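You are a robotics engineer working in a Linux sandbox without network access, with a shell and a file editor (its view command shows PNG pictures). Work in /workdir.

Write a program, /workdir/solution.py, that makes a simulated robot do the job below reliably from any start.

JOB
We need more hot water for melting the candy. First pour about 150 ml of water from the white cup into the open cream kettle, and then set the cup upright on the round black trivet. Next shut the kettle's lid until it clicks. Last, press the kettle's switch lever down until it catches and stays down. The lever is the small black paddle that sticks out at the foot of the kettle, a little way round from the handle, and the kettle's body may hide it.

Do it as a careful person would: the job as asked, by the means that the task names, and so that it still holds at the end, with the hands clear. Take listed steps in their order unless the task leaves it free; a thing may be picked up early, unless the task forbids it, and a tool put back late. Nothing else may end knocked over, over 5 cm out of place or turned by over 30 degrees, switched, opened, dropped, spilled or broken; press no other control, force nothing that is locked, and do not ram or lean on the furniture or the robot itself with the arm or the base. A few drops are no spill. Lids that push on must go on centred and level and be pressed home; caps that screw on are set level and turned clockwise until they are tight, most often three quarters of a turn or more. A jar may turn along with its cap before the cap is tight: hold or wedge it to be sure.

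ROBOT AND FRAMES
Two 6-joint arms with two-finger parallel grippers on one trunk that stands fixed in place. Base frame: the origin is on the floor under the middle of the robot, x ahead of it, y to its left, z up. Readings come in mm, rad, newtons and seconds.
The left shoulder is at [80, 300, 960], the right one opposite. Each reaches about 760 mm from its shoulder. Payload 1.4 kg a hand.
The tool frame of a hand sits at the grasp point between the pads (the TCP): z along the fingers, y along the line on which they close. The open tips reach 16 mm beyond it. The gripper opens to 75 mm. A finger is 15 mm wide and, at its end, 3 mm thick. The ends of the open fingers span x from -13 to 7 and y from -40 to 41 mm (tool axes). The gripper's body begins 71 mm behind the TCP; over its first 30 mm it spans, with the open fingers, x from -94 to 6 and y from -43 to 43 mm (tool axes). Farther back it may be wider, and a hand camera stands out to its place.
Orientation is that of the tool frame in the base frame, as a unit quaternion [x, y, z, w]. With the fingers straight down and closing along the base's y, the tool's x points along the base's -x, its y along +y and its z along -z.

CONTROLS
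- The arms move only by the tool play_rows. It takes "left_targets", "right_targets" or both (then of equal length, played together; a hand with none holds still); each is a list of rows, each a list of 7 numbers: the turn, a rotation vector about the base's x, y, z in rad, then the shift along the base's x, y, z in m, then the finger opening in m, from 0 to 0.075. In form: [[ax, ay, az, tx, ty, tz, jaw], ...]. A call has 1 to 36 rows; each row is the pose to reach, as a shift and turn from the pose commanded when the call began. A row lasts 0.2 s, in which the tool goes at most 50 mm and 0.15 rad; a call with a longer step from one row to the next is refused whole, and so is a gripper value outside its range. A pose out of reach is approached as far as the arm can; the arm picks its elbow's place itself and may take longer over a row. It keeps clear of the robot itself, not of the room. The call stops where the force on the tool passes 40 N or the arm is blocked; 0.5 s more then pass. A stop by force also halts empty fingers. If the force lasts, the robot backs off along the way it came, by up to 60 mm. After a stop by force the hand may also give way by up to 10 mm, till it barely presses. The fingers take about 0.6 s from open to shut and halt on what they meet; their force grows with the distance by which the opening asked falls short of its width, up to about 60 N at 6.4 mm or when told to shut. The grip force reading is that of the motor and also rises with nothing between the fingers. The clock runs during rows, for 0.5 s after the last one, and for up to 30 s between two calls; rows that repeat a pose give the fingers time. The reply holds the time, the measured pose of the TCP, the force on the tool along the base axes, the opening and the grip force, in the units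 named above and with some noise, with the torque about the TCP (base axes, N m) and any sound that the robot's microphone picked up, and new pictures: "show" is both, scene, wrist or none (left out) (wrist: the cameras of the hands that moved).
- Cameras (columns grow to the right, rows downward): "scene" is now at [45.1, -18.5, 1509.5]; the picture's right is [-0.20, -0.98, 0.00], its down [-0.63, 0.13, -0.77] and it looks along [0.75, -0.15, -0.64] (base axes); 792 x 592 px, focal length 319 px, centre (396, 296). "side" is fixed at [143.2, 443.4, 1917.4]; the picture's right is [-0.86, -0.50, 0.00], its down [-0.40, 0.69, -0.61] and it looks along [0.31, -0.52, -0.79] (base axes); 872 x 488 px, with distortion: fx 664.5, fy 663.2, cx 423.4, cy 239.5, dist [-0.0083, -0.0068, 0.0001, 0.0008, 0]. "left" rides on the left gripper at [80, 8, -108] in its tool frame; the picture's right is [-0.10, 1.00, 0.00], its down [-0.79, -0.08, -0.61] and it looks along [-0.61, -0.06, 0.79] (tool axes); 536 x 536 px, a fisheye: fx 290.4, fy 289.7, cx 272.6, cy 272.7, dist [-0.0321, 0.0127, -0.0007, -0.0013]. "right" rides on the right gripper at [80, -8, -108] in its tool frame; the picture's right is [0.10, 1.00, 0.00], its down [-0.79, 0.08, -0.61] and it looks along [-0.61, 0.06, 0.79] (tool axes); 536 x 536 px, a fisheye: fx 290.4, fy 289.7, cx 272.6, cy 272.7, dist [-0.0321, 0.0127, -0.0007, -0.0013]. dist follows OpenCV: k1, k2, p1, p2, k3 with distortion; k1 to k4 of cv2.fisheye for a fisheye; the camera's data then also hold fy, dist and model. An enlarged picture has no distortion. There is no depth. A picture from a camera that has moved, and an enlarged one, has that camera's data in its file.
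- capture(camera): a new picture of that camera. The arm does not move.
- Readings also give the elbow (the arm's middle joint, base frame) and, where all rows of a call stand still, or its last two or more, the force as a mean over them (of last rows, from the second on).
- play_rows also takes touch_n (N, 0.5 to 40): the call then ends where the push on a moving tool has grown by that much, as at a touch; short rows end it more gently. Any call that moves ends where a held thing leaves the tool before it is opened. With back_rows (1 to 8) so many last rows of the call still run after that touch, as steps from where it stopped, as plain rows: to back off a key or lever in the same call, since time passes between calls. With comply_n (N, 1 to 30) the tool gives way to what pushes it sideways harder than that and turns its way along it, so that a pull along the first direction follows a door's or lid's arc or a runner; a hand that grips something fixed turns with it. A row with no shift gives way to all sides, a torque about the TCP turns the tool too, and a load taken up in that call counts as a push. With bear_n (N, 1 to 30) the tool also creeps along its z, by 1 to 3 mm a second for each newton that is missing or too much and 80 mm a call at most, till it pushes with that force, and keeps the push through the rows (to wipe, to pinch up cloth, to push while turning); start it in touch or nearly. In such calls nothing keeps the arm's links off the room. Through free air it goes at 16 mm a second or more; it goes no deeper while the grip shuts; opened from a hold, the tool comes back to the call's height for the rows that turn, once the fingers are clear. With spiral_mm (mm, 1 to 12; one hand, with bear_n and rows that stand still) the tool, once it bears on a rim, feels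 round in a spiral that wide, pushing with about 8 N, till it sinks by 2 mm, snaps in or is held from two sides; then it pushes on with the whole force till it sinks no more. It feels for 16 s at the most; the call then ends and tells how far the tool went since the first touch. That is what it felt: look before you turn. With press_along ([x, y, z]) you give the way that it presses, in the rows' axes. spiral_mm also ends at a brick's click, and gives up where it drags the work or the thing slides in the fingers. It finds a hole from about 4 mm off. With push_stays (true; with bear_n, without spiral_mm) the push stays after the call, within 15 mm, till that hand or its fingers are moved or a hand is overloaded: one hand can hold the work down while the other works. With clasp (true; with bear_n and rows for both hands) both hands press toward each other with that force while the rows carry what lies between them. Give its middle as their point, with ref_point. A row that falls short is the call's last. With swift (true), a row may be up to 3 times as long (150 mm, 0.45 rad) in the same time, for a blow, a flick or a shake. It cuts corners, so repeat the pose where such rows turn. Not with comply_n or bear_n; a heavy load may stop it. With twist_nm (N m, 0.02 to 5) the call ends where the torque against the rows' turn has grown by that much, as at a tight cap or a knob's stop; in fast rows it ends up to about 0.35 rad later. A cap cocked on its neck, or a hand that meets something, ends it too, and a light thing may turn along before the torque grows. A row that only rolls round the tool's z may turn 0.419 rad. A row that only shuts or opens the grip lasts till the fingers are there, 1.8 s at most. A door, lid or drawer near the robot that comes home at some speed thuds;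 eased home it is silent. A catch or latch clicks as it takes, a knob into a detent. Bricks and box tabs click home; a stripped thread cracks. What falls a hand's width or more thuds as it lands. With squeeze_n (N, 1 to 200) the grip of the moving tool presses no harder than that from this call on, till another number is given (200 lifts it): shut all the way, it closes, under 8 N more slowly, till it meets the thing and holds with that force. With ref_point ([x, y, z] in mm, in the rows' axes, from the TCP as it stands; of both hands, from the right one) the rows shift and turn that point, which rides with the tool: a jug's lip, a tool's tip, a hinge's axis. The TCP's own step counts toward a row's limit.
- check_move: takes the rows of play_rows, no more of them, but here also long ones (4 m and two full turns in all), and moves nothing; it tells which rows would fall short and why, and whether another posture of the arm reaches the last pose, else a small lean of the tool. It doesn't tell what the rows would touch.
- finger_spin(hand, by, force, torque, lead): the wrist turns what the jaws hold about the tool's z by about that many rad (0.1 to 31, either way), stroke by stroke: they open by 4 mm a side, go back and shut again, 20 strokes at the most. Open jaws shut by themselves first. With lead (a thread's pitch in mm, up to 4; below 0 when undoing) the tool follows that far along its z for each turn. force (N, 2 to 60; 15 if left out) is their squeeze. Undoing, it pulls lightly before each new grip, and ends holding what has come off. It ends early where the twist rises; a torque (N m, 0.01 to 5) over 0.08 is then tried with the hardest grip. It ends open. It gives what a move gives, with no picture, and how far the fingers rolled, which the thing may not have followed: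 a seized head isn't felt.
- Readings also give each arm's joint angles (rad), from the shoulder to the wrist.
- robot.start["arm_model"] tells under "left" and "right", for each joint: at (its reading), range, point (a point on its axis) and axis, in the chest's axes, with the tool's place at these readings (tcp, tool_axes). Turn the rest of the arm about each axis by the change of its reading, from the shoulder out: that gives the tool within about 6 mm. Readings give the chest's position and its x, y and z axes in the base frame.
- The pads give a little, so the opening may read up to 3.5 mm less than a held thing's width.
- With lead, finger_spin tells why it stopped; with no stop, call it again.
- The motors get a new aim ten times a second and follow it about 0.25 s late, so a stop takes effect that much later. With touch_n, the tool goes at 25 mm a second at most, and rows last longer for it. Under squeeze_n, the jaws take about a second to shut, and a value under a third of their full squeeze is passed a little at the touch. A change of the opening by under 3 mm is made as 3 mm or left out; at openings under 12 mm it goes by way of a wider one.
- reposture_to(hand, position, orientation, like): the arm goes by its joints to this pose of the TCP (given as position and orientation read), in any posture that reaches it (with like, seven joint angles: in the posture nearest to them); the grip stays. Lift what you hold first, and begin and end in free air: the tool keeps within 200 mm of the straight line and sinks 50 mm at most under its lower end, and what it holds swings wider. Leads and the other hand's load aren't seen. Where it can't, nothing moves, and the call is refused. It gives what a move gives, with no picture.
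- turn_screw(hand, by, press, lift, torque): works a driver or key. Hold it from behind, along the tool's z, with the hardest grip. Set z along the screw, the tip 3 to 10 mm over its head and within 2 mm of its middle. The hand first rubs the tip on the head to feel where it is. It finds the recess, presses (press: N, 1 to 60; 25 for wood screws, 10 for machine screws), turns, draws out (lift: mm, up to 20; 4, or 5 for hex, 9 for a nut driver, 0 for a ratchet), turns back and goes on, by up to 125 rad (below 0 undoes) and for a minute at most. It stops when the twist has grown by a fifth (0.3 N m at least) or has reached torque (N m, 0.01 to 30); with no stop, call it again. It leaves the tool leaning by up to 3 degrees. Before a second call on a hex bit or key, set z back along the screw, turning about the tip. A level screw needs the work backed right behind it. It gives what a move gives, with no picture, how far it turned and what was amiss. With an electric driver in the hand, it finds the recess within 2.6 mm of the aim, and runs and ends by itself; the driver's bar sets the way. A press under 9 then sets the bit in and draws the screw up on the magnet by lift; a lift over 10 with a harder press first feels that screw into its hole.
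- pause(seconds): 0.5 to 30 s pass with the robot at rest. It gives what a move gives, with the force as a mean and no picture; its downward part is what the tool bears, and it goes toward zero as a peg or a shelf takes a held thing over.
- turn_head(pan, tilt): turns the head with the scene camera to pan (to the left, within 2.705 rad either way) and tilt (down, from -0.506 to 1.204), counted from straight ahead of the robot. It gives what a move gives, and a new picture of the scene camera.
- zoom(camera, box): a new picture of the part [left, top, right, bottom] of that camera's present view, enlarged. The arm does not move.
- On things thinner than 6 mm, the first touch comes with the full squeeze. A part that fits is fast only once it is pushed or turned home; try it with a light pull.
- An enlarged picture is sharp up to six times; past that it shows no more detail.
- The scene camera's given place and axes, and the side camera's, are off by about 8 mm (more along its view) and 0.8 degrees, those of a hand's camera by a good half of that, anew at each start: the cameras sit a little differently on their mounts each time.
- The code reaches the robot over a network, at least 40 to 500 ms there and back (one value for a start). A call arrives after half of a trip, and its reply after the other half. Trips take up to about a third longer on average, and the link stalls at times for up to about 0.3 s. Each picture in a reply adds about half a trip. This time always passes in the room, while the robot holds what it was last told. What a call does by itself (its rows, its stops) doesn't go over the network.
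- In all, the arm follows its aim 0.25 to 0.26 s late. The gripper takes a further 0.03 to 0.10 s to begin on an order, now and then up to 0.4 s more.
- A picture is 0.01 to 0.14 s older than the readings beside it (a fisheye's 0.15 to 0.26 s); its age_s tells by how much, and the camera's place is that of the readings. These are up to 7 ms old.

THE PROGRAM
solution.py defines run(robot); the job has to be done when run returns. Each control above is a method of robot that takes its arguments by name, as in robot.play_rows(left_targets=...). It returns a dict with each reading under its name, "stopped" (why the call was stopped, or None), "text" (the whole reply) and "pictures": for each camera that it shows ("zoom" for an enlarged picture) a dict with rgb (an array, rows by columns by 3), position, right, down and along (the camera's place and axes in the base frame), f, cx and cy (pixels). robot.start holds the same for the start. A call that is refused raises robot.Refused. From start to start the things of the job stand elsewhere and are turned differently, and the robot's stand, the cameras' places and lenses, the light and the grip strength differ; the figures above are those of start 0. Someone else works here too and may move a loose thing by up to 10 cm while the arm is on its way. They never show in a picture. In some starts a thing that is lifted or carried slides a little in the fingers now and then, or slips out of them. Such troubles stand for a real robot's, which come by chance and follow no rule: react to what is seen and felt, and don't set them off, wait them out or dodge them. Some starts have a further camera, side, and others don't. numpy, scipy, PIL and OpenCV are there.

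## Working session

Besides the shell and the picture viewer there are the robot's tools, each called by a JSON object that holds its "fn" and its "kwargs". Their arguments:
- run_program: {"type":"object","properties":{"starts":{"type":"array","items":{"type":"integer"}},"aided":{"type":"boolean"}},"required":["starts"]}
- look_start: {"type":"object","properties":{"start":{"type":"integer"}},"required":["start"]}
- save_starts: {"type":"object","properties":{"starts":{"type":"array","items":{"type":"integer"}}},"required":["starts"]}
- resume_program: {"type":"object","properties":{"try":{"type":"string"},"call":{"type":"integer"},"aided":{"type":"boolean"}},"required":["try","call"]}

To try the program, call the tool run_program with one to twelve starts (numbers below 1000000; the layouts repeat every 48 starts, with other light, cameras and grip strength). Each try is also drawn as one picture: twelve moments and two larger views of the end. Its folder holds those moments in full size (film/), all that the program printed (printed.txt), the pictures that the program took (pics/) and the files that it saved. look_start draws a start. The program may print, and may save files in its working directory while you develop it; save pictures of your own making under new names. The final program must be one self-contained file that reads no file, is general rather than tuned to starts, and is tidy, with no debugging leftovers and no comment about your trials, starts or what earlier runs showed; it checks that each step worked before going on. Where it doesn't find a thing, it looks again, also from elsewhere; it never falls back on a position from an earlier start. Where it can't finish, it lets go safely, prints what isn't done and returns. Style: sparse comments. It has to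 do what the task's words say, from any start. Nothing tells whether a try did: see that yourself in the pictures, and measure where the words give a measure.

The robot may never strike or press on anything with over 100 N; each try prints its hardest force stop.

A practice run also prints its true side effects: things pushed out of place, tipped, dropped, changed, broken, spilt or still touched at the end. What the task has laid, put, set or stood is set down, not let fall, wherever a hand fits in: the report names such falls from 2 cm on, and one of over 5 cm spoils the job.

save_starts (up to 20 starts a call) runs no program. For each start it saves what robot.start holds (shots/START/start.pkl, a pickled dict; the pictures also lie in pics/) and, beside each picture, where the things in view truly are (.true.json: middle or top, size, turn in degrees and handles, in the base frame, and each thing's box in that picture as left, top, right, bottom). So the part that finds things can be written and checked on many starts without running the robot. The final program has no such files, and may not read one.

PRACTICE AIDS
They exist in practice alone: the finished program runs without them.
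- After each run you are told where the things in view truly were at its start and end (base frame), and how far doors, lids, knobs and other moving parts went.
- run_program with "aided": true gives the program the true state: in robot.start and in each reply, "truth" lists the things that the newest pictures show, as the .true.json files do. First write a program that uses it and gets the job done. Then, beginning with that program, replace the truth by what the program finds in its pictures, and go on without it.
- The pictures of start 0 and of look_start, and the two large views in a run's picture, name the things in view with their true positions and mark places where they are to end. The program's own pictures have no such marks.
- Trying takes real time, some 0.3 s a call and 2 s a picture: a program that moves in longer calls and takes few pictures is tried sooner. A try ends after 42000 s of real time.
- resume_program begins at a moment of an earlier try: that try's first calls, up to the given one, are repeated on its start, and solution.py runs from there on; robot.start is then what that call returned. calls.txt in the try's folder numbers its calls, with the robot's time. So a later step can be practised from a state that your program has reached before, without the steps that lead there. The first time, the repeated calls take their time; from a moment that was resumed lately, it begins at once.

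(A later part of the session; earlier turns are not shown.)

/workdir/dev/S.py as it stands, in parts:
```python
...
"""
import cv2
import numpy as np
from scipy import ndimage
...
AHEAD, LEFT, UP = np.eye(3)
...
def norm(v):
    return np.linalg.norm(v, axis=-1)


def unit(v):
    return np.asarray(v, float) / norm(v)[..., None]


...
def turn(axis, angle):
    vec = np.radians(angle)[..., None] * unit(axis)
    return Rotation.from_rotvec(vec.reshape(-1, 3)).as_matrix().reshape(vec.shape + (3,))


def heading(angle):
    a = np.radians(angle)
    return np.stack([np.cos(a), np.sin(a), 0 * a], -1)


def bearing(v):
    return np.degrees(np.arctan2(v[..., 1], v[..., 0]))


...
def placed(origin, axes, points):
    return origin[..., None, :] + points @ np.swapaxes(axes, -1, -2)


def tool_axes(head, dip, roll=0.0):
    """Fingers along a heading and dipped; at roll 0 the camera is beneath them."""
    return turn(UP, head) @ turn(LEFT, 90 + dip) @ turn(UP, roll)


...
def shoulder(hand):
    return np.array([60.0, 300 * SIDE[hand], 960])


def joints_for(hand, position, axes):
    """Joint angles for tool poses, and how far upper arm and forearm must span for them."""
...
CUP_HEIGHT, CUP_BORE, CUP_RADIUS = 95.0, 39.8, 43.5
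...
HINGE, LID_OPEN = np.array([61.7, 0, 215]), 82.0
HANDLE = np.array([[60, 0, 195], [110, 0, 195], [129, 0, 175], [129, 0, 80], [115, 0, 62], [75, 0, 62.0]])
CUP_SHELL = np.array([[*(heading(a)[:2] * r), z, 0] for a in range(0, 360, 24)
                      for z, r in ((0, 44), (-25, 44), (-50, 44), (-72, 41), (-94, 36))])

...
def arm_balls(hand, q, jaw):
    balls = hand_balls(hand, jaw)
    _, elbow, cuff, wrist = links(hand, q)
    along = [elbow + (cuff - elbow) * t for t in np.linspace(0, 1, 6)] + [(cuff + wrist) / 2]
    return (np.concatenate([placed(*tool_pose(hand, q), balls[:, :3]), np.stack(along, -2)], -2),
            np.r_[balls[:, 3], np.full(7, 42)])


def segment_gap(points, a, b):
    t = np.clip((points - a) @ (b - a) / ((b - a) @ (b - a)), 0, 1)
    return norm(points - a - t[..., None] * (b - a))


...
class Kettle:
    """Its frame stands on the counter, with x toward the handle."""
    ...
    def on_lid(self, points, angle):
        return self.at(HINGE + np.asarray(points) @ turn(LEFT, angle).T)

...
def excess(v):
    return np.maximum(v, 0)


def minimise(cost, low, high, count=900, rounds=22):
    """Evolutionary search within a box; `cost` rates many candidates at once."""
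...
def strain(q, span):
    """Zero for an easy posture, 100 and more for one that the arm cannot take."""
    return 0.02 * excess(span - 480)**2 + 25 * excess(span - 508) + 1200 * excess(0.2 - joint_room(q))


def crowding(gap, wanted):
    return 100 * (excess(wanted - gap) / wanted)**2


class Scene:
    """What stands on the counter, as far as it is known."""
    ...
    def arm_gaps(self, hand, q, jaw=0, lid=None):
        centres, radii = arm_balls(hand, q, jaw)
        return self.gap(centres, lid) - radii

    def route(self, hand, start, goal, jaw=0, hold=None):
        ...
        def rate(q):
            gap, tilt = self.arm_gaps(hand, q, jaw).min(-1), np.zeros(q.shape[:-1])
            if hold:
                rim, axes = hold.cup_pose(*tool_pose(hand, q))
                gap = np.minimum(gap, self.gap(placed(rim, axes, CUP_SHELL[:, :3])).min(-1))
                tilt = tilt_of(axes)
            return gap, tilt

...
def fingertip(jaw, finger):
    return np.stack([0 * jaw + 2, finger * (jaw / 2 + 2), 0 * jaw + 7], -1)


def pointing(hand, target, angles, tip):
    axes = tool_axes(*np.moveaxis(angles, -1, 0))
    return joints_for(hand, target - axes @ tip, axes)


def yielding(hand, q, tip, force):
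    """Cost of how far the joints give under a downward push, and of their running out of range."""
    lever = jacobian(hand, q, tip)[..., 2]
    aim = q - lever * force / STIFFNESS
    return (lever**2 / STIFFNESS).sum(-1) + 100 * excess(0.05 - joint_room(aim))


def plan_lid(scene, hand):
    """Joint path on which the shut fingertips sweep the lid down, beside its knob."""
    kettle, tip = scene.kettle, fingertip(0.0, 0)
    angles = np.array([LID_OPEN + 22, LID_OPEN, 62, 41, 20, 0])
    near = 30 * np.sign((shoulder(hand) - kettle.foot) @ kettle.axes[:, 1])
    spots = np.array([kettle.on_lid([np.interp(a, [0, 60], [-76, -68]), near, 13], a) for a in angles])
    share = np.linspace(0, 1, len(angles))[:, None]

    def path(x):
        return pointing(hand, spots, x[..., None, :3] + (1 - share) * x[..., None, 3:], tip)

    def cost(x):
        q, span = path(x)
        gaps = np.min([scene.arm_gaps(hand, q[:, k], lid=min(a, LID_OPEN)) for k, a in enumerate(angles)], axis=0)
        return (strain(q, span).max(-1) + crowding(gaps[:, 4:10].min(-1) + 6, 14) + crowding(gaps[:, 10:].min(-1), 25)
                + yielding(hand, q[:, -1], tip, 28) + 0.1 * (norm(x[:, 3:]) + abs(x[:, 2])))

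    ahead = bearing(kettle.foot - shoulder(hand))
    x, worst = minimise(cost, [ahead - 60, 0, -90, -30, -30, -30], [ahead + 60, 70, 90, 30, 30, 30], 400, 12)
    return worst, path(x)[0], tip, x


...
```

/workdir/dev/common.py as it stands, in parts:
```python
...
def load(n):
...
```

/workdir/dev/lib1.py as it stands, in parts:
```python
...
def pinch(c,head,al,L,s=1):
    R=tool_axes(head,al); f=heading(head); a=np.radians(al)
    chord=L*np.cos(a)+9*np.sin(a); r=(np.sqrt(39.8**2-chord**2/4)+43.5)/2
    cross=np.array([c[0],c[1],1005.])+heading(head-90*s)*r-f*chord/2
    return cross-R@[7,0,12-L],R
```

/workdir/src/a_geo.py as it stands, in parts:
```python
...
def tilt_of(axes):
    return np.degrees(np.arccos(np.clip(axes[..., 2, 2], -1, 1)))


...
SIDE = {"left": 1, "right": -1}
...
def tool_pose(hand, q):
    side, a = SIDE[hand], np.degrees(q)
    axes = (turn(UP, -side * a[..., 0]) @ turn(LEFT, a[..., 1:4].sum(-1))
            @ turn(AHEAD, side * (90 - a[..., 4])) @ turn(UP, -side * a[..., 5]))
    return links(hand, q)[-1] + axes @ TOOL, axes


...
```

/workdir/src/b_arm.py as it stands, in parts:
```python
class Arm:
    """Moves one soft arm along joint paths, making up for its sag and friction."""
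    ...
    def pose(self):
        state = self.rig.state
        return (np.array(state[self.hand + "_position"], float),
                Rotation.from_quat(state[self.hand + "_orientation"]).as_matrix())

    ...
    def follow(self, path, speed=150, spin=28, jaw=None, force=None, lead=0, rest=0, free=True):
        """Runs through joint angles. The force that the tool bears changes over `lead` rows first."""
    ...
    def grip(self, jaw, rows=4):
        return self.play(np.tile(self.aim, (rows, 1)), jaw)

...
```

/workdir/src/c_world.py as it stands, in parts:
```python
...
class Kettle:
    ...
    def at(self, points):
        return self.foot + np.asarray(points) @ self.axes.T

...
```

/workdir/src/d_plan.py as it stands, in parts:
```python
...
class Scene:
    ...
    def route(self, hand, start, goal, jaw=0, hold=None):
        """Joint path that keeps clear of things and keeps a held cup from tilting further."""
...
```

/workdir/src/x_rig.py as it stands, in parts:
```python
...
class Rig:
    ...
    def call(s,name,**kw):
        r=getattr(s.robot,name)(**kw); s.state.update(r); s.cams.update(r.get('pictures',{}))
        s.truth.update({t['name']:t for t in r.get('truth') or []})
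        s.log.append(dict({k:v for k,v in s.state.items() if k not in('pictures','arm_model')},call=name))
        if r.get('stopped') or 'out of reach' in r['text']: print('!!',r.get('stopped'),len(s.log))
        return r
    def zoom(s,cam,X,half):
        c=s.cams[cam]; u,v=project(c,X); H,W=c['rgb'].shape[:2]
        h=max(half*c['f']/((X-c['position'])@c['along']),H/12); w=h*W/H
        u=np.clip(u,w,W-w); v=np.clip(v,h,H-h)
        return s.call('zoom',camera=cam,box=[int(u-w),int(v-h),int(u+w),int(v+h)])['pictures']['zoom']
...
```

View /workdir/v/a.png

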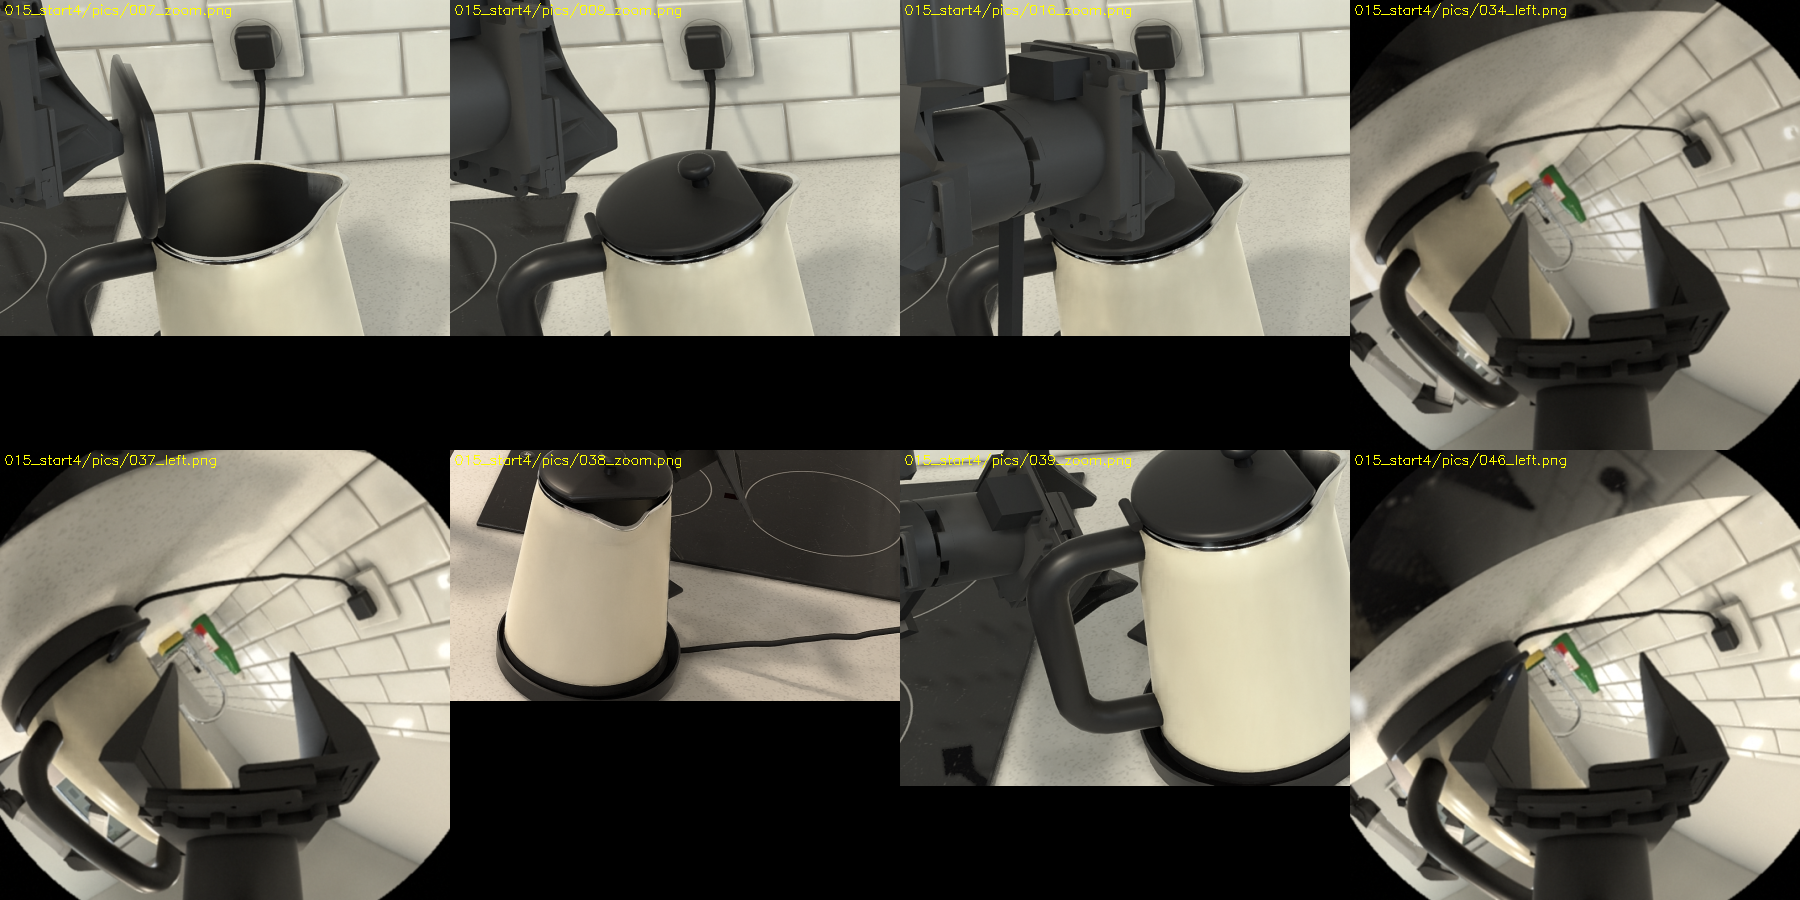

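```bash
cd /workdir/src; python3 - <<'E'
s=open('d_plan.py').read()
s=s[:s.index('def plan_lid')]+'''def plan_sweep(scene, hand):
    """Joint path on which the shut fingertips tip the lid over, beside its knob."""
    kettle, tip = scene.kettle, fingertip(0.0, 0)
    angles = np.array([LID_OPEN + 28, LID_OPEN, 65, 48, 30])
    near = 27 * np.sign((shoulder(hand) - kettle.foot) @ kettle.axes[:, 1])
    spots = np.array([kettle.on_lid([-70, near, 13], a) for a in angles])

    def cost(x):
        q, span = pointing(hand, spots, x[:, None], tip)
        gaps = np.min([scene.arm_gaps(hand, q[:, k], lid=min(a, LID_OPEN)) for k, a in enumerate(angles)], axis=0)
        return strain(q, span).max(-1) + crowding(gaps[:, 10:].min(-1), 25) + 0.1 * abs(x[:, 2])

    ahead = bearing(kettle.foot - shoulder(hand))
    x, worst = minimise(cost, [ahead - 60, 0, -90], [ahead + 60, 70, 90], 300, 6)
    return worst, hand, pointing(hand, spots, x, tip)[0]


def plan_press(scene, hand, spot, jaw, finger, heights, rolls):
    """Orientation in which a fingertip (or both, with finger 0) can come down on a spot."""
    tip = fingertip(jaw, finger)
    spots = spot + np.array(heights)[:, None] * UP
    touching = [(1 - finger) // 2 + k for k in (0, 2)] if finger else range(10)

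    def cost(x):
        q, span = pointing(hand, spots, x[:, None], tip)
        gap = np.delete(scene.arm_gaps(hand, q, jaw), touching, -1).min((1, 2))
        return (strain(q, span).max(-1) + crowding(gap, 28) + yielding(hand, q[:, -1], tip, 30)
                + 0.05 * abs(x[:, 2]) + 2 * excess(28 - x[:, 1]))

    ahead = bearing(spot - shoulder(hand))
    x, worst = minimise(cost, [ahead - 80, 10, -rolls], [ahead + 80, 85, rolls], 500, 10)
    return worst, hand, jaw, tip, x


class Hold:
    """How the cup, too wide for the jaws, sits in a pinch on its wall.

    The cup's frame lies in the middle of its rim, with x toward the pinch.
    """

    def __init__(self, slant, sense, sunk=42.0):
        self.slant, self.sense = slant, sense
        tool = tool_axes(90.0 * sense, slant)
        chord = max(sunk * np.cos(np.radians(slant)) + 9 * np.sin(np.radians(slant)), 30)
        wall = (np.sqrt(CUP_BORE**2 - chord**2 / 4) + CUP_RADIUS) / 2
        self.axes = tool.T
        self.origin = np.array([7, 0, 19 - sunk]) - self.axes @ [wall, -sense * chord / 2, 0]

    def drooped(self):
        """The same hold once the cup hangs in it."""
        hold = copy.copy(self)
        hold.axes = self.axes @ turn(LEFT, -6.0)
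        hold.origin = self.origin + (self.axes - hold.axes) @ [CUP_BORE, 0, -10]
        return hold

    def cup_pose(self, position, axes):
        return position + axes @ self.origin, axes @ self.axes

    def joints(self, hand, rim, cup_axes):
        tool = cup_axes @ self.axes.T
        return joints_for(hand, rim - tool @ self.origin, tool)


def plan_stand(scene, hand, hold, rim):
    """Cost and cup axes of the best side from which to pinch a cup that stands with its rim here."""
    axes = turn(UP, np.arange(0.0, 360, 5))
    q, span = hold.joints(hand, rim + np.array([0, 45])[:, None] * UP, axes[:, None])
    around = copy.copy(scene)
    around.cup = None
    gap = around.arm_gaps(hand, q, 50).min((1, 2))
    cost = strain(q, span).max(-1) + crowding(gap, 45) + 10 * (q[:, 0, 4] - np.pi / 2)**2 + 5 * q[:, 0, 5]**2
    return cost.min(), axes[cost.argmin()]


class Pour:
    """The cup's way over the kettle, as a function of its tilt."""

    def __init__(self, scene, hand, hold, first, last, eye):
        self.scene, self.hand, self.hold, self.eye = scene, hand, hold, eye
        self.knots = np.array([first - 18, first - 4, (first + last) / 2, last + 4])
        self.home = bearing(eye - scene.kettle.foot)
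        twist = bearing(scene.kettle.foot - shoulder(hand)) - 90 * hold.sense
        low = [self.home - 70, twist - 70, -30, -45, -60, -60, -28, -28, -28, -28, 30, 20, 20, 20]
        high = [self.home + 70, twist + 70, 30, 45, 60, 60, 28, 28, 28, 28, 115, 90, 70, 60]
        self.shape, self.cost = minimise(self.rate, low, high, 400, 30)

    def cup_pose(self, tilt, shape=None):
        x = self.shape if shape is None else shape
        mix = np.stack([np.interp(tilt, self.knots, one) for one in np.eye(4)], -1)
        late = mix @ [0, 0, 0.5, 1]
        toward, twist = (x[..., None, k] + late * x[..., None, k + 2] for k in (0, 1))
        shift = mix[:, :1] * x[..., None, 4:6] + np.c_[1 - late, late] @ x[..., 6:10].reshape(x.shape[:-1] + (2, 2))
        lip = self.scene.kettle.mouth + np.concatenate([shift, mix @ x[..., 10:, None]], -1)
        lean = turn(heading(toward + 90), tilt + 0 * toward)
        return lip - (lean @ heading(toward)[..., None])[..., 0] * 42, lean @ turn(UP, twist), lip, toward

    def joints(self, tilt):
        return self.hold.joints(self.hand, *self.cup_pose(np.atleast_1d(tilt))[:2])[0]

    def rate(self, x):
        kettle = self.scene.kettle
        tilts = np.interp([0, 1, 1.5, 2, 3], range(4), self.knots)
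        rim, axes, lip, toward = self.cup_pose(tilts, x)
        q, span = self.hold.joints(self.hand, rim, axes)
        centres, radii = arm_balls(self.hand, q, 8)
        hand_gap = (kettle.gap(centres) - radii).min((1, 2))
        cup_gap = kettle.gap(placed(rim, axes, CUP_SHELL)).min((1, 2))
        over = (lip - kettle.mouth)[:, 1:]
        landing = over + heading(toward[:, 1:]) * 1.8 * np.sqrt(over[..., 2:])
        off = np.maximum(norm(over[..., :2]), norm(landing[..., :2])).max(-1)
        sights = placed(rim[:, [0, 3]], axes[:, [0, 3]], heading(np.arange(0.0, 360, 30)) * CUP_BORE)
        unseen = hidden(self.eye, sights, centres[:, [0, 3], 10:], radii[10:]).mean((1, 2))
        return (strain(q, span).max(-1) + crowding(hand_gap, 30) + crowding(cup_gap, 26) + 0.025 * off**2
                + 0.25 * over[..., 2].mean(-1) + 60 * unseen**2 + 0.004 * ((toward - self.home)**2).mean(-1)
                + 0.06 * norm(x[:, 2:6]))
'''
s=s.replace('CUP_SHELL[:, :3]','CUP_SHELL')
open('d_plan.py','w').write(s)
s=open('c_world.py').read()
s=s.replace('[[*(heading(a)[:2] * r), z, 0] for a in range(0, 360, 24)','[heading(a) * r + z * UP for a in range(0, 360, 30)').replace("((0, 44), (-25, 44), (-50, 44), (-72, 41), (-94, 36))","((0, 44), (-24, 44), (-48, 44), (-71, 41), (-94, 36))")
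s=s.replace('''def segment_gap''','''def hidden(eye, points, centres, radii):
    """Which points lie behind one of the balls as seen from the eye."""
    rays, balls = points - eye, centres - eye
    along = unit(rays) @ np.swapaxes(balls, -1, -2)
    inside = ((balls**2).sum(-1) - radii**2)[..., None, :] < along**2
    return (inside & (along > 0) & (along < norm(rays)[..., None] + radii)).any(-1)


def segment_gap''')
open('c_world.py','w').write(s)
s=open('a_geo.py').read().replace('import cv2\n','import copy\n\nimport cv2\n'); open('a_geo.py','w').write(s)
E
cat a_geo.py b_arm.py c_world.py d_plan.py > ../dev/S.py; cd ../dev; cat > t11.py <<'E'
from S import *
import time
np.set_printoptions(precision=0,suppress=True,linewidth=190)
eye=np.array([45,-10,1509.])
for K in [(561,50),(561,100),(561,150),(611,0),(611,100),(611,150),(611,200),(661,50)]:
    sc=Scene(); sc.kettle=Kettle([*K,910],110)
    for h,s,al in(('right',1,35.),('right',1,27.),('left',-1,35.),('left',1,35.),('left',-1,27.)):
        t=time.time(); P=Pour(sc,h,Hold(al,s).drooped(),46,71,eye); rim,ax,lip,tw=P.cup_pose(P.knots); q,d=P.hold.joints(h,rim,ax)
        c,r=arm_balls(h,q,8); un=hidden(eye,placed(rim,ax,heading(np.arange(0.,360,10))*40),c[:,10:],r[10:]).mean(-1)
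        print(K,h[0],s,al,'%.0f'%P.cost,P.shape.round().astype(int),'d%.0f'%d.max(),'gap %.0f %.0f'%((sc.kettle.gap(c)-r).min(),sc.kettle.gap(placed(rim,ax,CUP_SHELL)).min()),'un',(un[[0,2]]*100).astype(int))
print(time.time()-t)
E
python3 t11.py
```

```text
(561, 50) r 1 35.0 35 [-180  -76   -8   44  -60  -41    8  -13   14   -7  106   83   56   39] d483 gap 30 24 un [36 33]
(561, 50) r 1 27.0 31 [-186  -63   13   21  -46  -46   11  -10    8  -13  108   77   59   37] d481 gap 34 22 un [27 19]
(561, 50) l -1 35.0 256 [-183   78   26  -25  -43  -39   14   -1   15  -18  100   76   54   53] d486 gap -13 19 un [36 25]
(561, 50) l 1 35.0 78 [-224 -114   25   32  -59  -48   -4  -22    0  -22   72   84   58   53] d484 gap 26 24 un [94 63]
(561, 50) l -1 27.0 131 [-221  121    5   28  -33   15  -20  -28    8  -19  101   89   65   35] d500 gap 10 20 un [61 38]
(561, 100) r 1 35.0 45 [-175  -73  -15   38  -52  -59   10  -17   17   -8  105   82   57   42] d497 gap 29 23 un [36 36]
(561, 100) r 1 27.0 36 [-183  -71  -13   27   19  -60    8   -9    4   -7   60   84   68   39] d492 gap 29 23 un [41 36]
(561, 100) l -1 35.0 144 [-216  127    6   17  -35   11  -10  -27   -7  -19   96   74   64   42] d505 gap 7 15 un [47 36]
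(561, 100) l 1 35.0 80 [-212 -100   13   39  -60  -24    2  -11    2  -10  106   86   61   42] d490 gap 28 25 un [100  80]
(561, 100) l -1 27.0 217 [-118   80   -3  -27    5   29  -12    9    5  -11   86   86   70   47] d491 gap 14 -4 un [36 58]
(561, 150) r 1 35.0 94 [-176  -79  -10   26    5  -60    6  -28    0  -28   53   66   48   59] d508 gap 28 12 un [44 36]
(561, 150) r 1 27.0 53 [-178  -72    1   30  -41  -45    7  -22   23   -7  103   81   51   35] d501 gap 29 22 un [47 27]
(561, 150) l -1 35.0 125 [-212  129   22   41  -38  -27   -9  -28   19   -2   94   75   65   48] d499 gap 9 18 un [52 41]
(561, 150) l 1 35.0 78 [-231 -119   30   32  -55  -16   -2  -26    4  -25  102   86   70   44] d455 gap 26 27 un [72 61]
(561, 150) l -1 27.0 194 [-124   66    7  -15  -50   18  -12    2    3  -15   86   89   70   39] d492 gap 18 -3 un [22 52]
(611, 0) r 1 35.0 39 [-186  -83   10   29  -60  -54    6  -19    5  -18  105   82   59   49] d487 gap 29 23 un [36 25]
(611, 0) r 1 27.0 30 [-185  -70  -11   18  -51  -41    8   -8    7   -7  106   85   68   47] d484 gap 35 24 un [27 27]
(611, 0) l -1 35.0 320 [-248   75   27   33  -59  -47  -18  -11    2  -24   42   90   70   40] d493 gap -19 25 un [19 13]
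(611, 0) l 1 35.0 100 [-226 -122   29   39  -58  -54  -15  -26  -10  -20   30   88   61   42] d501 gap 25 25 un [100  63]
(611, 0) l -1 27.0 203 [-212  113  -18   11  -52   19  -14  -26  -15  -16  101   73   60   33] d508 gap -1 15 un [58 27]
(611, 100) r 1 35.0 103 [-171  -77  -30   23  -56  -60    3  -28  -11  -28   95   63   47   27] d508 gap 27 10 un [36 38]
(611, 100) r 1 27.0 61 [-177  -73  -10   30  -51  -33   -3  -19   -2  -26  109   88   61   39] d506 gap 29 23 un [41 27]
(611, 100) l -1 35.0 175 [-221  120  -17   24  -54   10  -21  -27  -14  -21  101   88   70   43] d506 gap 3 21 un [41 30]
(611, 100) l 1 35.0 88 [-221 -110   26   40  -60  -57  -10  -19   -5  -16   58   90   70   54] d481 gap 30 25 un [97 77]
(611, 100) l -1 27.0 254 [-126   75   -6  -34  -10   45  -19   26  -25  -10   77   87   70   52] d496 gap 11 -4 un [30 58]
(611, 150) r 1 35.0 229 [-152  -77  -18   42  -46  -59  -28  -28    0  -28   77   64   56   21] d508 gap 31 -2 un [36 22]
(611, 150) r 1 27.0 119 [-168  -76  -25   11  -59  -38  -23  -28   10  -21   98   84   67   36] d508 gap 30 18 un [47 30]
(611, 150) l -1 35.0 109 [-221  132   27   37  -60  -47  -11  -28   13  -23   49   90   53   43] d506 gap 15 23 un [58 44]
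(611, 150) l 1 35.0 86 [-216 -105   10   20  -60  -60   -9  -19   -5  -23   59   84   57   49] d468 gap 29 22 un [97 69]
(611, 150) l -1 27.0 95 [-194  132   -2   30  -59  -16    3  -25   20  -10  107   82   62   54] d497 gap 13 25 un [69 38]
(611, 200) r 1 35.0 845 [-158  -74  -19    7  -60  -57  -28  -28  -26  -26   61   22   20   53] d518 gap 26 -31 un [41 30]
(611, 200) r 1 27.0 519 [-171  -73    6   25  -14  -60  -28  -28  -27  -18   41   28   26   35] d510 gap 28 -25 un [50 22]
(611, 200) l -1 35.0 124 [-201  135  -30   19  -31   12  -20  -28  -19  -22  108   90   60   48] d504 gap 14 22 un [47 36]
(611, 200) l 1 35.0 81 [-226 -118   23   41  -46  -42   -7  -24   13  -20   96   89   70   56] d470 gap 26 28 un [72 72]
(611, 200) l -1 27.0 77 [-195  136   -1   23  -28    5    3  -27   -5  -14  104   76   62   52] d497 gap 19 23 un [69 38]
(661, 50) r 1 35.0 162 [-187  -92    6   45  -30  -60  -13  -28  -20   -1   51   55   42   20] d508 gap 32 2 un [47 33]
(661, 50) r 1 27.0 81 [-182  -82   -4   28  -56  -48  -14  -21   22  -12  103   87   56   37] d508 gap 29 21 un [41 25]
(661, 50) l -1 35.0 241 [-210  110   21   40  -60  -60  -28  -28  -23  -28   31   90   57   40] d508 gap -4 20 un [52 38]
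(661, 50) l 1 35.0 116 [-226 -125   30   41  -57  -49  -20  -28   -6  -28   41   87   58   38] d507 gap 24 23 un [100  63]
(661, 50) l -1 27.0 272 [-167   66   18  -26  -27   35   -2   28   -8   28   60   87   70   60] d507 gap 4 -4 un [22 27]
1.788334846496582
```

```bash
cd /workdir/src; cat > x3.py <<'E'
REST=np.array([-0.75,-0.3,1.75,1.15,np.pi/2,0])
def run(robot):
    g=Rig(robot); arms={h:Arm(g,h) for h in SIDE}; arm=arms['right']; h='right'; shots=[]
    sc=Scene(); K=g.truth['kettle']['centre']; sc.kettle=k=Kettle([K[0]+11,K[1]-30,910],110); eye=np.array(g.cams['scene']['position'])
    T=lambda n,z:np.array([*g.truth[n]['centre'][:2],z])
    sc.cup=T('white cup',1005); sc.trivet=T('trivet',928)
    def shot(tag,cam='scene',X=None,half=0):
        p=g.call('capture',camera=cam)['pictures'][cam] if X is None else g.zoom(cam,X,half)
        shots.append((tag,dict(p,rgb=cv2.imencode('.png',p['rgb'])[1]),dict(g.truth),arm.pose,(hold.origin,hold.axes) if hold else None))
    def say(tag,want=None):
        a,A=arm.pose; r=g.state; t=g.truth['white cup']
        ex=[l for l in r['text'].split('\n') if 'heard' in l or 'leant' in l]
        print(tag,r['clock'],'' if want is None else a-tool_pose(arm.hand,want)[0],'o',arm.opening,*(('tilt',t['tilt'],np.round((np.array(t['centre'])-a)@A)) if arm.hand=='right' else (g.truth['kettle lid']['now'],g.truth.get('kettle switch',{}).get('now'),np.array(g.truth['kettle']['centre'])-K)),*ex)
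    hold=None
    for a in arms.values():
        p,R=a.pose
        a.follow(([joints_for(a.hand,p+[-35,0,115],tool_axes(0.,70.))[0]] if p[2]<950 else [])+[REST])
    shot('all'); shot('kettle',X=k.foot+UP*150,half=190); shot('cup',X=sc.cup-UP*30,half=70)
    for sl in(35.,30.,25.,20.):
        hold=Hold(sl,1); P=Pour(sc,h,hold.drooped(),46,71,eye)
        if P.cost<70: break
    print('slant',sl,P.cost,P.shape.round())
    for i in range(3):
        c=sc.cup; _,C=plan_stand(sc,h,hold,c); at=lambda d:hold.joints(h,c+d,C)[0]
        arm.follow(sc.route(h,arm.q,at(UP*90),50),jaw=50,rest=1); shot('above','right'); sc.cup=T('white cup',1005)
        if norm(sc.cup-c)<5: break
        print('cup moved',sc.cup-c)
    arm.follow([at(UP*30)]); arm.follow([at(UP*0)],speed=50); shot('down','right'); arm.grip(0,6); say('shut')
    sc.cup=None; arm.force_at=hold.origin-hold.axes[:,2]*55
    arm.follow([at(UP*35)],force=-4.7*UP,lead=4,speed=50); say('lift'); shot('lift','right')
    if arm.opening<3: return
    nominal=hold; hold=P.hold
    q0=P.joints(P.knots[0])[0]; arm.follow(sc.route(h,arm.q,q0,8,hold),speed=100,spin=15); say('show',q0); shot('show',X=hold.cup_pose(*arm.pose)[0]-UP*30,half=100)
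    def update():
        a,A=arm.pose; rim,ax=hold.cup_pose(a,A); t=g.truth['white cup']
        ax2=turn(np.cross(UP,ax[:,2]),t['tilt']-tilt_of(ax))@ax; rim2=np.array(t['centre'])+47.5*ax2[:,2]
        print('   upd',rim2-rim,'%.1f'%(t['tilt']-tilt_of(ax))); hold.axes=A.T@ax2; hold.origin=A.T@(rim2-a)
    update(); last=P.knots[0]
    for th,W in((42,4.7),(58,4.0),(69,3.3),(52,3.2),(30,3.2)):
        qs=P.joints(np.linspace(last,th,5)); arm.follow(qs[1:],spin=8 if th>last else 18,speed=60,force=-W*UP,rest=8 if th==69 else 0); last=th
        say('t%d'%th,qs[-1]); shot('t%d'%th,X=hold.cup_pose(*arm.pose)[0]-UP*20,half=90); update()
    c=T('trivet',928+95); hold.origin,hold.axes=nominal.drooped().origin,nominal.drooped().axes
    w,C=plan_stand(sc,h,hold,c)
    arm.follow(sc.route(h,arm.q,at(UP*35),8,hold),speed=100,spin=18); say('over %.0f'%w); shot('over',X=c-UP*70,half=170)
    c2=T('trivet',928+95)
    if norm(c2-c)>5: print('trivet moved',c2-c); c=c2
    arm.follow([at(UP*15)],speed=60); arm.follow([at(UP*-4)],speed=25,free=False); say('low',at(0)); arm.follow([at(UP*-4)],force=0*UP,lead=5,free=False); say('set',at(0))
    arm.grip(14,4); arm.grip(40,3); say('open',at(0)); arm.follow([at(UP*50)],speed=60); sc.cup=c
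    arm.follow(sc.route(h,arm.q,REST,40)); shot('placed',X=c-UP*30,half=90)
    arm=arms['left']; h='left'
    _,_,qs=plan_sweep(sc,h); arm.follow(sc.route(h,arm.q,qs[0]),jaw=0); arm.follow(qs,speed=50,free=False); say('swept'); k.lid=3.
    knob=k.on_lid([-74,0,9],3.); w,_,_,tip,x=plan_press(sc,h,knob,60.,0,[45,-5],1); tip=tip+[3,0,-6]; at=lambda d:pointing(h,knob+d,x,tip)[0]; print('knob',w,x); arm.force_at=tip
    arm.follow([at(UP*70)],jaw=60); arm.follow([at(UP*45)]); shot('knob','left'); arm.follow([at(UP*0)],speed=40); arm.follow([at(UP*0)],force=UP*2.5,lead=3,free=False); say('touch',at(0)); shot('touch',X=knob,half=100); shot('touch','left')
    arm.grip(0,5); say('grip',at(0)); q=arm.q; shot('grip','side',X=knob,half=100)
    for F in(6,10,14,18,22,26,30):
        ok=arm.follow([q],force=UP*F,lead=3,free=False); say('press%d'%F,q)
        if not ok or norm(arm.pose[0]-tool_pose(h,q)[0])>30: break
    arm.follow([q],force=UP*2,lead=5,free=False); arm.grip(60); arm.follow([at(UP*60)],force=UP*0,speed=60); say('up'); k.lid=0.
    paddle=k.at(heading(-60.)*116+[0,0,42]); w,_,_,tip,x=plan_press(sc,h,paddle,75.,-1,[35,5,-8],115); arm.force_at=tip; at=lambda d:pointing(h,paddle+d,x,tip)[0]
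    q=at(UP*90+k.axes[:,0]*35); arm.follow(sc.route(h,arm.q,q,75),jaw=75,rest=1); shot('lever90','left'); shot('lid',X=k.foot+UP*150,half=190)
    q=at(UP*35); arm.follow([q],speed=60,rest=1); shot('lever35','left')
    q=at(UP*3); arm.follow([q],speed=25,free=False); say('on',q); shot('leveron','left')
    for F in(3,6,10,14,18,22,26):
        arm.follow([q],force=UP*F,lead=3,free=False); say('press%d'%F,q)
        if 'click' in g.state['text'] or arm.pose[0][2]<tool_pose(h,q)[0][2]-30: break
    arm.follow([q],force=UP*0,lead=4,free=False)
    q=at(UP*35); arm.follow([q],speed=40); say('over',q); shot('leverdone','left')
    pickle.dump(shots,open('shots.pkl','wb'))
E
cat a_geo.py b_arm.py c_world.py d_plan.py x_rig.py x3.py > ../solution.py
```

```text
(no output)
```

{"fn": "run_program", "kwargs": {"starts": [0,12], "aided": true}}

```text
start 0: the program ran to its end; ended at 141 s after 67 calls; force stops 0; side effects: spilled 5 ml or g; picture: runs/016_start0/film.png
truly, at the start (base frame, mm): white cup middle [369.0, -110.0, 958.0], turned -11.0 degrees; kettle middle [550.0, 80.0, 1024.0], turned 110.0 degrees; trivet middle [451.0, -326.0, 919.0], turned -154.0 degrees; kettle lid middle [542.0, 100.0, 1182.0], turned to 82.0 degrees (shut 0.0, open 82.0); kettle switch middle [633.0, 135.0, 948.0], turned to 0.0 degrees (shut 0.0, open 14.0); hob four zone key middle [422.0, 393.0, 916.0], slid to -0.0 (shut 0.0, open 2.0); hob three zone key middle [422.0, 433.0, 916.0], slid to -0.0 (shut 0.0, open 2.0); oven temperature dial middle [315.0, 353.0, 816.0], turned to -0.0 degrees (shut 0.0, open 260.0); hob two zone key middle [422.0, 473.0, 916.0], slid to -0.0 (shut 0.0, open 2.0); hob one zone key middle [422.0, 513.0, 916.0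], slid to -0.0 (shut 0.0, open 2.0); hob plus key middle [422.0, 573.0, 916.0], slid to -0.0 (shut 0.0, open 2.0); hob minus key middle [422.0, 613.0, 916.0], slid to -0.0 (shut 0.0, open 2.0); kettle base middle [561.0, 50.0, 921.0], turned -71.0 degrees; hob power key middle [422.0, 653.0, 916.0], slid to -0.0 (shut 0.0, open 2.0); oven mode dial middle [315.0, 693.0, 816.0], turned to -0.0 degrees (shut 0.0, open 270.0)
truly, at the end (base frame, mm): white cup middle [463.0, -316.0, 976.0], turned -58.0 degrees; kettle middle [550.0, 80.0, 1024.0], turned 110.0 degrees; trivet middle [451.0, -326.0, 919.0], turned -154.0 degrees; kettle lid middle [559.0, 53.0, 1125.0], turned to -0.0 degrees (shut 0.0, open 82.0); kettle switch middle [631.0, 134.0, 939.0], turned to 14.0 degrees (shut 0.0, open 14.0); kettle base cord middle [783.0, 79.0, 970.0]; kettle base middle [561.0, 50.0, 921.0], turned -71.0 degrees; kettle base plug middle [923.0, 70.0, 1070.0], turned -90.0 degrees; oven temperature dial middle [315.0, 353.0, 816.0], turned to -0.0 degrees (shut 0.0, open 260.0)
truly, parts that move: kettle lid turns from 0 (shut) to 82 (open) degrees: 82 at the start, -0 to 82 on the way, -0 at the end; kettle switch turns from 0 (shut) to 14 (open) degrees: 0 at the start, 0 to 14 on the way, 14 at the end; hob four zone key slides from 0 (shut) to 2 (open) mm: -0 at the start, -0 to -0 on the way, -0 at the end; hob three zone key slides from 0 (shut) to 2 (open) mm: -0 at the start, -0 to -0 on the way, -0 at the end; oven temperature dial turns from 0 (shut) to 260 (open) degrees: -0 at the start, -0 to -0 on the way, -0 at the end; hob two zone key slides from 0 (shut) to 2 (open) mm: -0 at the start, -0 to -0 on the way, -0 at the end; hob one zone key slides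 from 0 (shut) to 2 (open) mm: -0 at the start, -0 to -0 on the way, -0 at the end; hob plus key slides from 0 (shut) to 2 (open) mm: -0 at the start, -0 to -0 on the way, -0 at the end
slant 35.0 33.47821026290182 [-172.  -69.   -6.   23.  -59.  -39.   10.  -15.   14.  -11.  104.   82.   56.   37.]
shut 21.0  o 6.2 tilt 2 [32. 46. 23.]
lift 23.9  o 6.2 tilt 1 [34. 44. 25.]
show 31.9 [-2.3 -2.3  5.1] o 6.2 tilt 27 [32. 46. 23.]
   upd [-2.4 11.1  6.3] -1.3
t42 35.7 [ 1.2 -1.2 -2.1] o 6.2 tilt 41 [31. 46. 23.]
   upd [ 0.6 -0.1  1.2] -1.0
t58 40.3 [  4.1   1.9 -10.1] o 6.2 tilt 55 [27. 48. 25.]
   upd [-0.9  3.4  4.9] -1.8
t69 45.9 [-2.5 -1.   5.9] o 6.2 tilt 68 [23. 46. 26.]
   upd [ 0.5 -0.3  5.5] -1.5
t52 49.0 [ 2.1  1.  -7.3] o 6.2 tilt 53 [28. 45. 24.]
   upd [-0.7 -1.9 -5.5] 1.4
t30 52.6 [-0.3 -0.2  3.4] o 6.2 tilt 33 [30. 48. 23.]
   upd [-3.4  2.  -4.2] 1.5
over 0 60.5  o 6.2 tilt 7 [33. 41. 24.]
low 65.0 [ 3.6  0.  -0.6] o 6.2 tilt 7 [33. 40. 24.]
set 67.0 [ 3.4 -0.7 -1.6] o 6.2 tilt 8 [32. 42. 24.]
open 70.5 [ 3.8  1.5 -1.5] o 40.2 tilt 0 [35. 45. 27.]
swept 85.3  o 0.0 2.9 0.0 [0. 0. 0.]
knob 40.36084284147798 [-27.5  24.9  -1. ]
touch 96.1 [-1.1  0.1  4.7] o 60.3 2.5 0.0 [0. 0. 0.]
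grip 99.2 [1.3 1.7 6.6] o 22.3 2.4 0.0 [0. 0. 0.]
press6 101.4 [ 0.   0.5 -1.1] o 22.3 2.3 0.0 [0. 0. 0.]
press10 103.1 [-1.   0.6 -4.2] o 22.3 2.1 0.0 [0. 0. 0.]
press14 104.7 [-0.9  0.3 -7.5] o 22.3 1.0 0.0 [0. 0. 0.]
press18 106.4 [ -1.3   0.1 -10.4] o 22.1 -0.0 0.0 [0. 0. 0.] heard: click
press22 108.2 [ -1.6   0.2 -14.4] o 22.1 -0.0 0.0 [0. 0. 0.]
!! stopped in row 5 (left hand): the arm was blocked; the commanded pose is now the measured one 52
press26 110.6 [ 2.2 -1.9 -2.3] o 22.1 -0.0 0.0 [1. 0. 1.]
up 119.2  o 60.1 -0.0 0.0 [0. 0. 0.]
on 131.5 [ 7.1 -2.6  7.9] o 74.9 -0.0 0.2 [0. 0. 0.]
press3 133.9 [ 8.7 -1.8  5.5] o 74.8 -0.0 0.8 [0. 0. 0.]
press6 135.8 [10.   1.7 -7.5] o 74.8 -0.0 14.0 [0. 0. 0.] heard: click
over 140.1 [ 2.3  0.  -8.9] o 75.0 -0.0 14.0 [0. 0. 0.]

start 12: the program crashed; ended at 112 s after 55 calls; force stops 0; side effects: none; picture: runs/016_start12/film.png
truly, at the start (base frame, mm): white cup middle [464.0, -89.0, 958.0], turned -108.0 degrees; kettle middle [600.0, 180.0, 1024.0], turned 110.0 degrees; trivet middle [478.0, -256.0, 919.0], turned 89.0 degrees; kettle lid middle [592.0, 200.0, 1182.0], turned to 82.0 degrees (shut 0.0, open 82.0); kettle switch middle [683.0, 235.0, 948.0], turned to 0.0 degrees (shut 0.0, open 14.0); oven temperature dial middle [365.0, 453.0, 816.0], turned to -0.0 degrees (shut 0.0, open 260.0); hob four zone key middle [472.0, 493.0, 916.0], slid to -0.0 (shut 0.0, open 2.0); hob three zone key middle [472.0, 533.0, 916.0], slid to -0.0 (shut 0.0, open 2.0); hob two zone key middle [472.0, 573.0, 916.0], slid to -0.0 (shut 0.0, open 2.0); kettle base middle [611.0, 150.0, 921.0], turned -71.0 degrees; hob one zone key middle [472.0, 613.0, 916.0], slid to -0.0 (shut 0.0, open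 2.0); hob plus key middle [472.0, 673.0, 916.0], slid to -0.0 (shut 0.0, open 2.0)
truly, at the end (base frame, mm): white cup middle [495.0, -251.0, 976.0], turned -155.0 degrees; kettle middle [600.0, 180.0, 1024.0], turned 110.0 degrees; trivet middle [478.0, -256.0, 919.0], turned 89.0 degrees; kettle lid middle [609.0, 153.0, 1125.0], turned to -0.0 degrees (shut 0.0, open 82.0); kettle switch middle [683.0, 235.0, 948.0], turned to 0.0 degrees (shut 0.0, open 14.0); kettle base middle [611.0, 150.0, 921.0], turned -71.0 degrees; kettle base cord middle [833.0, 179.0, 970.0]; kettle base plug middle [973.0, 170.0, 1070.0], turned -90.0 degrees
truly, parts that move: kettle lid turns from 0 (shut) to 82 (open) degrees: 82 at the start, -0 to 82 on the way, -0 at the end; kettle switch turns from 0 (shut) to 14 (open) degrees: 0 at the start, 0 to 0 on the way, 0 at the end; oven temperature dial turns from 0 (shut) to 260 (open) degrees: -0 at the start, -0 to -0 on the way, -0 at the end; hob four zone key slides from 0 (shut) to 2 (open) mm: -0 at the start, -0 to -0 on the way, -0 at the end; hob three zone key slides from 0 (shut) to 2 (open) mm: -0 at the start, -0 to -0 on the way, -0 at the end; hob two zone key slides from 0 (shut) to 2 (open) mm: -0 at the start, -0 to -0 on the way, -0 at the end; hob one zone key slides from 0 (shut) to 2 (open) mm: -0 at the start, -0 to -0 on the way, -0 at the end; hob plus key slides from 0 (shut) to 2 (open) mm: -0 at the start, -0 to -0 on the way, -0 at the end
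slant 20.0 91.24215826722818 [-192.  -76.   12.   29.   22.  -54.   -4.  -28.   -1.  -20.   30.   67.   52.   28.]
shut 24.0  o 7.4 tilt 1 [43. 43. 14.]
lift 26.7  o 7.0 tilt 1 [45. 41. 17.]
show 32.9 [-2.8 -2.9 10.1] o 7.0 tilt 27 [46. 44. 16.]
   upd [-0.1  9.1  1.2] -1.4
t42 36.4 [-0.8  0.   0.4] o 7.0 tilt 42 [45. 44. 14.]
   upd [-2.1 -0.1  0.8] -0.1
t58 40.4 [ 2.3  1.9 -9.4] o 7.0 tilt 55 [42. 49. 15.]
   upd [-1.8  5.6  1.8] -1.8
t69 45.6 [-2.5 -1.8  6.3] o 6.7 tilt 69 [39. 50. 18.]
   upd [-1.4  2.3  3.6] -0.9
t52 48.2 [  4.5   3.3 -15.9] o 6.7 tilt 52 [44. 46. 15.]
   upd [ 1.1 -5.1 -4.8] 0.9
t30 51.6 [ 0.6  0.1 -0.4] o 6.7 tilt 31 [44. 48. 15.]
   upd [-1.3  2.  -1.3] 1.0
over 0 57.3  o 6.7 tilt 7 [43. 41. 19.]
low 61.2 [ 1.7  0.2 -0.8] o 6.3 tilt 7 [43. 40. 19.]
set 63.1 [ 1.8 -0.4 -2.3] o 6.3 tilt 7 [41. 40. 19.]
open 66.3 [ 2.2  0.5 -1.4] o 39.6 tilt 0 [42. 39. 27.]
swept 80.6  o 0.0 2.9 0.0 [0. 0. 0.]
knob 46.49150421400794 [-14.9  23.5  -1. ]
touch 90.0 [-2.6  1.7 -8.2] o 59.6 2.7 0.0 [0. 0. 0.]
grip 92.8 [-2.   3.2 -6.4] o 22.9 2.6 0.0 [0. 0. 0.]
press6 94.6 [-0.1  0.4 -1.8] o 22.9 2.4 0.0 [0. 0. 0.]
press10 96.1 [-0.3  2.3 -4.8] o 22.9 1.9 0.0 [0. 0. 0.]
press14 97.5 [-0.6  1.5 -6.9] o 22.9 1.5 0.0 [0. 0. 0.]
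press18 99.0 [ -0.8   2.2 -11.7] o 22.9 -0.0 0.0 [0. 0. 0.] heard: click
press22 100.7 [ -1.1   2.6 -13.9] o 22.9 -0.0 0.0 [0. 0. 0.]
!! stopped in row 5 (left hand): the arm was blocked; the commanded pose is now the measured one 52
press26 102.9 [ 3.5  0.9 -3.8] o 22.9 -0.0 0.0 [0. 0. 0.]
up 111.4  o 59.9 -0.0 0.0 [0. 0. 0.]
Traceback (most recent call last):
  File "solution.py", line 586, in run
    q=at(UP*90+k.axes[:,0]*35); arm.follow(sc.route(h,arm.q,q,75),jaw=75,rest=1); shot('lever90','left'); shot('lid',X=k.foot+UP*150,half=190)
                                           ~~~~~~~~^^^^^^^^^^^^^^
  File "solution.py", line 365, in route
    raise Trouble(f"no free way for the {hand} arm")
<run_path>.Trouble: no free way for the left arm
```

```bash
cd /workdir; cat > dev/sh.py <<'E'
import sys,pickle,cv2,numpy as np
# sh.py cols width run:tag,tag ...
cols,w=int(sys.argv[1]),int(sys.argv[2]); ims=[]
for a in sys.argv[3:]:
    run,tags=a.split(':'); S=pickle.load(open(f'/workdir/runs/{run}/shots.pkl','rb'))
    for t in tags.split(','):
        for s in S:
            if s[0]==t:
                im=cv2.imdecode(s[1]['rgb'],1)[...,::-1]; f=min(w/im.shape[1],w*.8/im.shape[0]); im=cv2.resize(im,None,fx=f,fy=f,interpolation=cv2.INTER_AREA)
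                o=np.zeros((int(w*.8)+1,w+1,3),np.uint8); o[:im.shape[0],:im.shape[1]]=im; cv2.putText(o,run[4:]+' '+t,(4,14),0,.45,(0,255,255),1); ims.append(o)
while len(ims)%cols: ims.append(ims[0]*0)
cv2.imwrite('/workdir/v/a.png',np.vstack([np.hstack(ims[i:i+cols]) for i in range(0,len(ims),cols)]))
E
python3 dev/sh.py 5 380 016_start0:above,show,t42,t58,t69,t52,t30,over,knob,lid,lever90,lever35,leveron,leverdone,kettle
```

```text
(no output)
```

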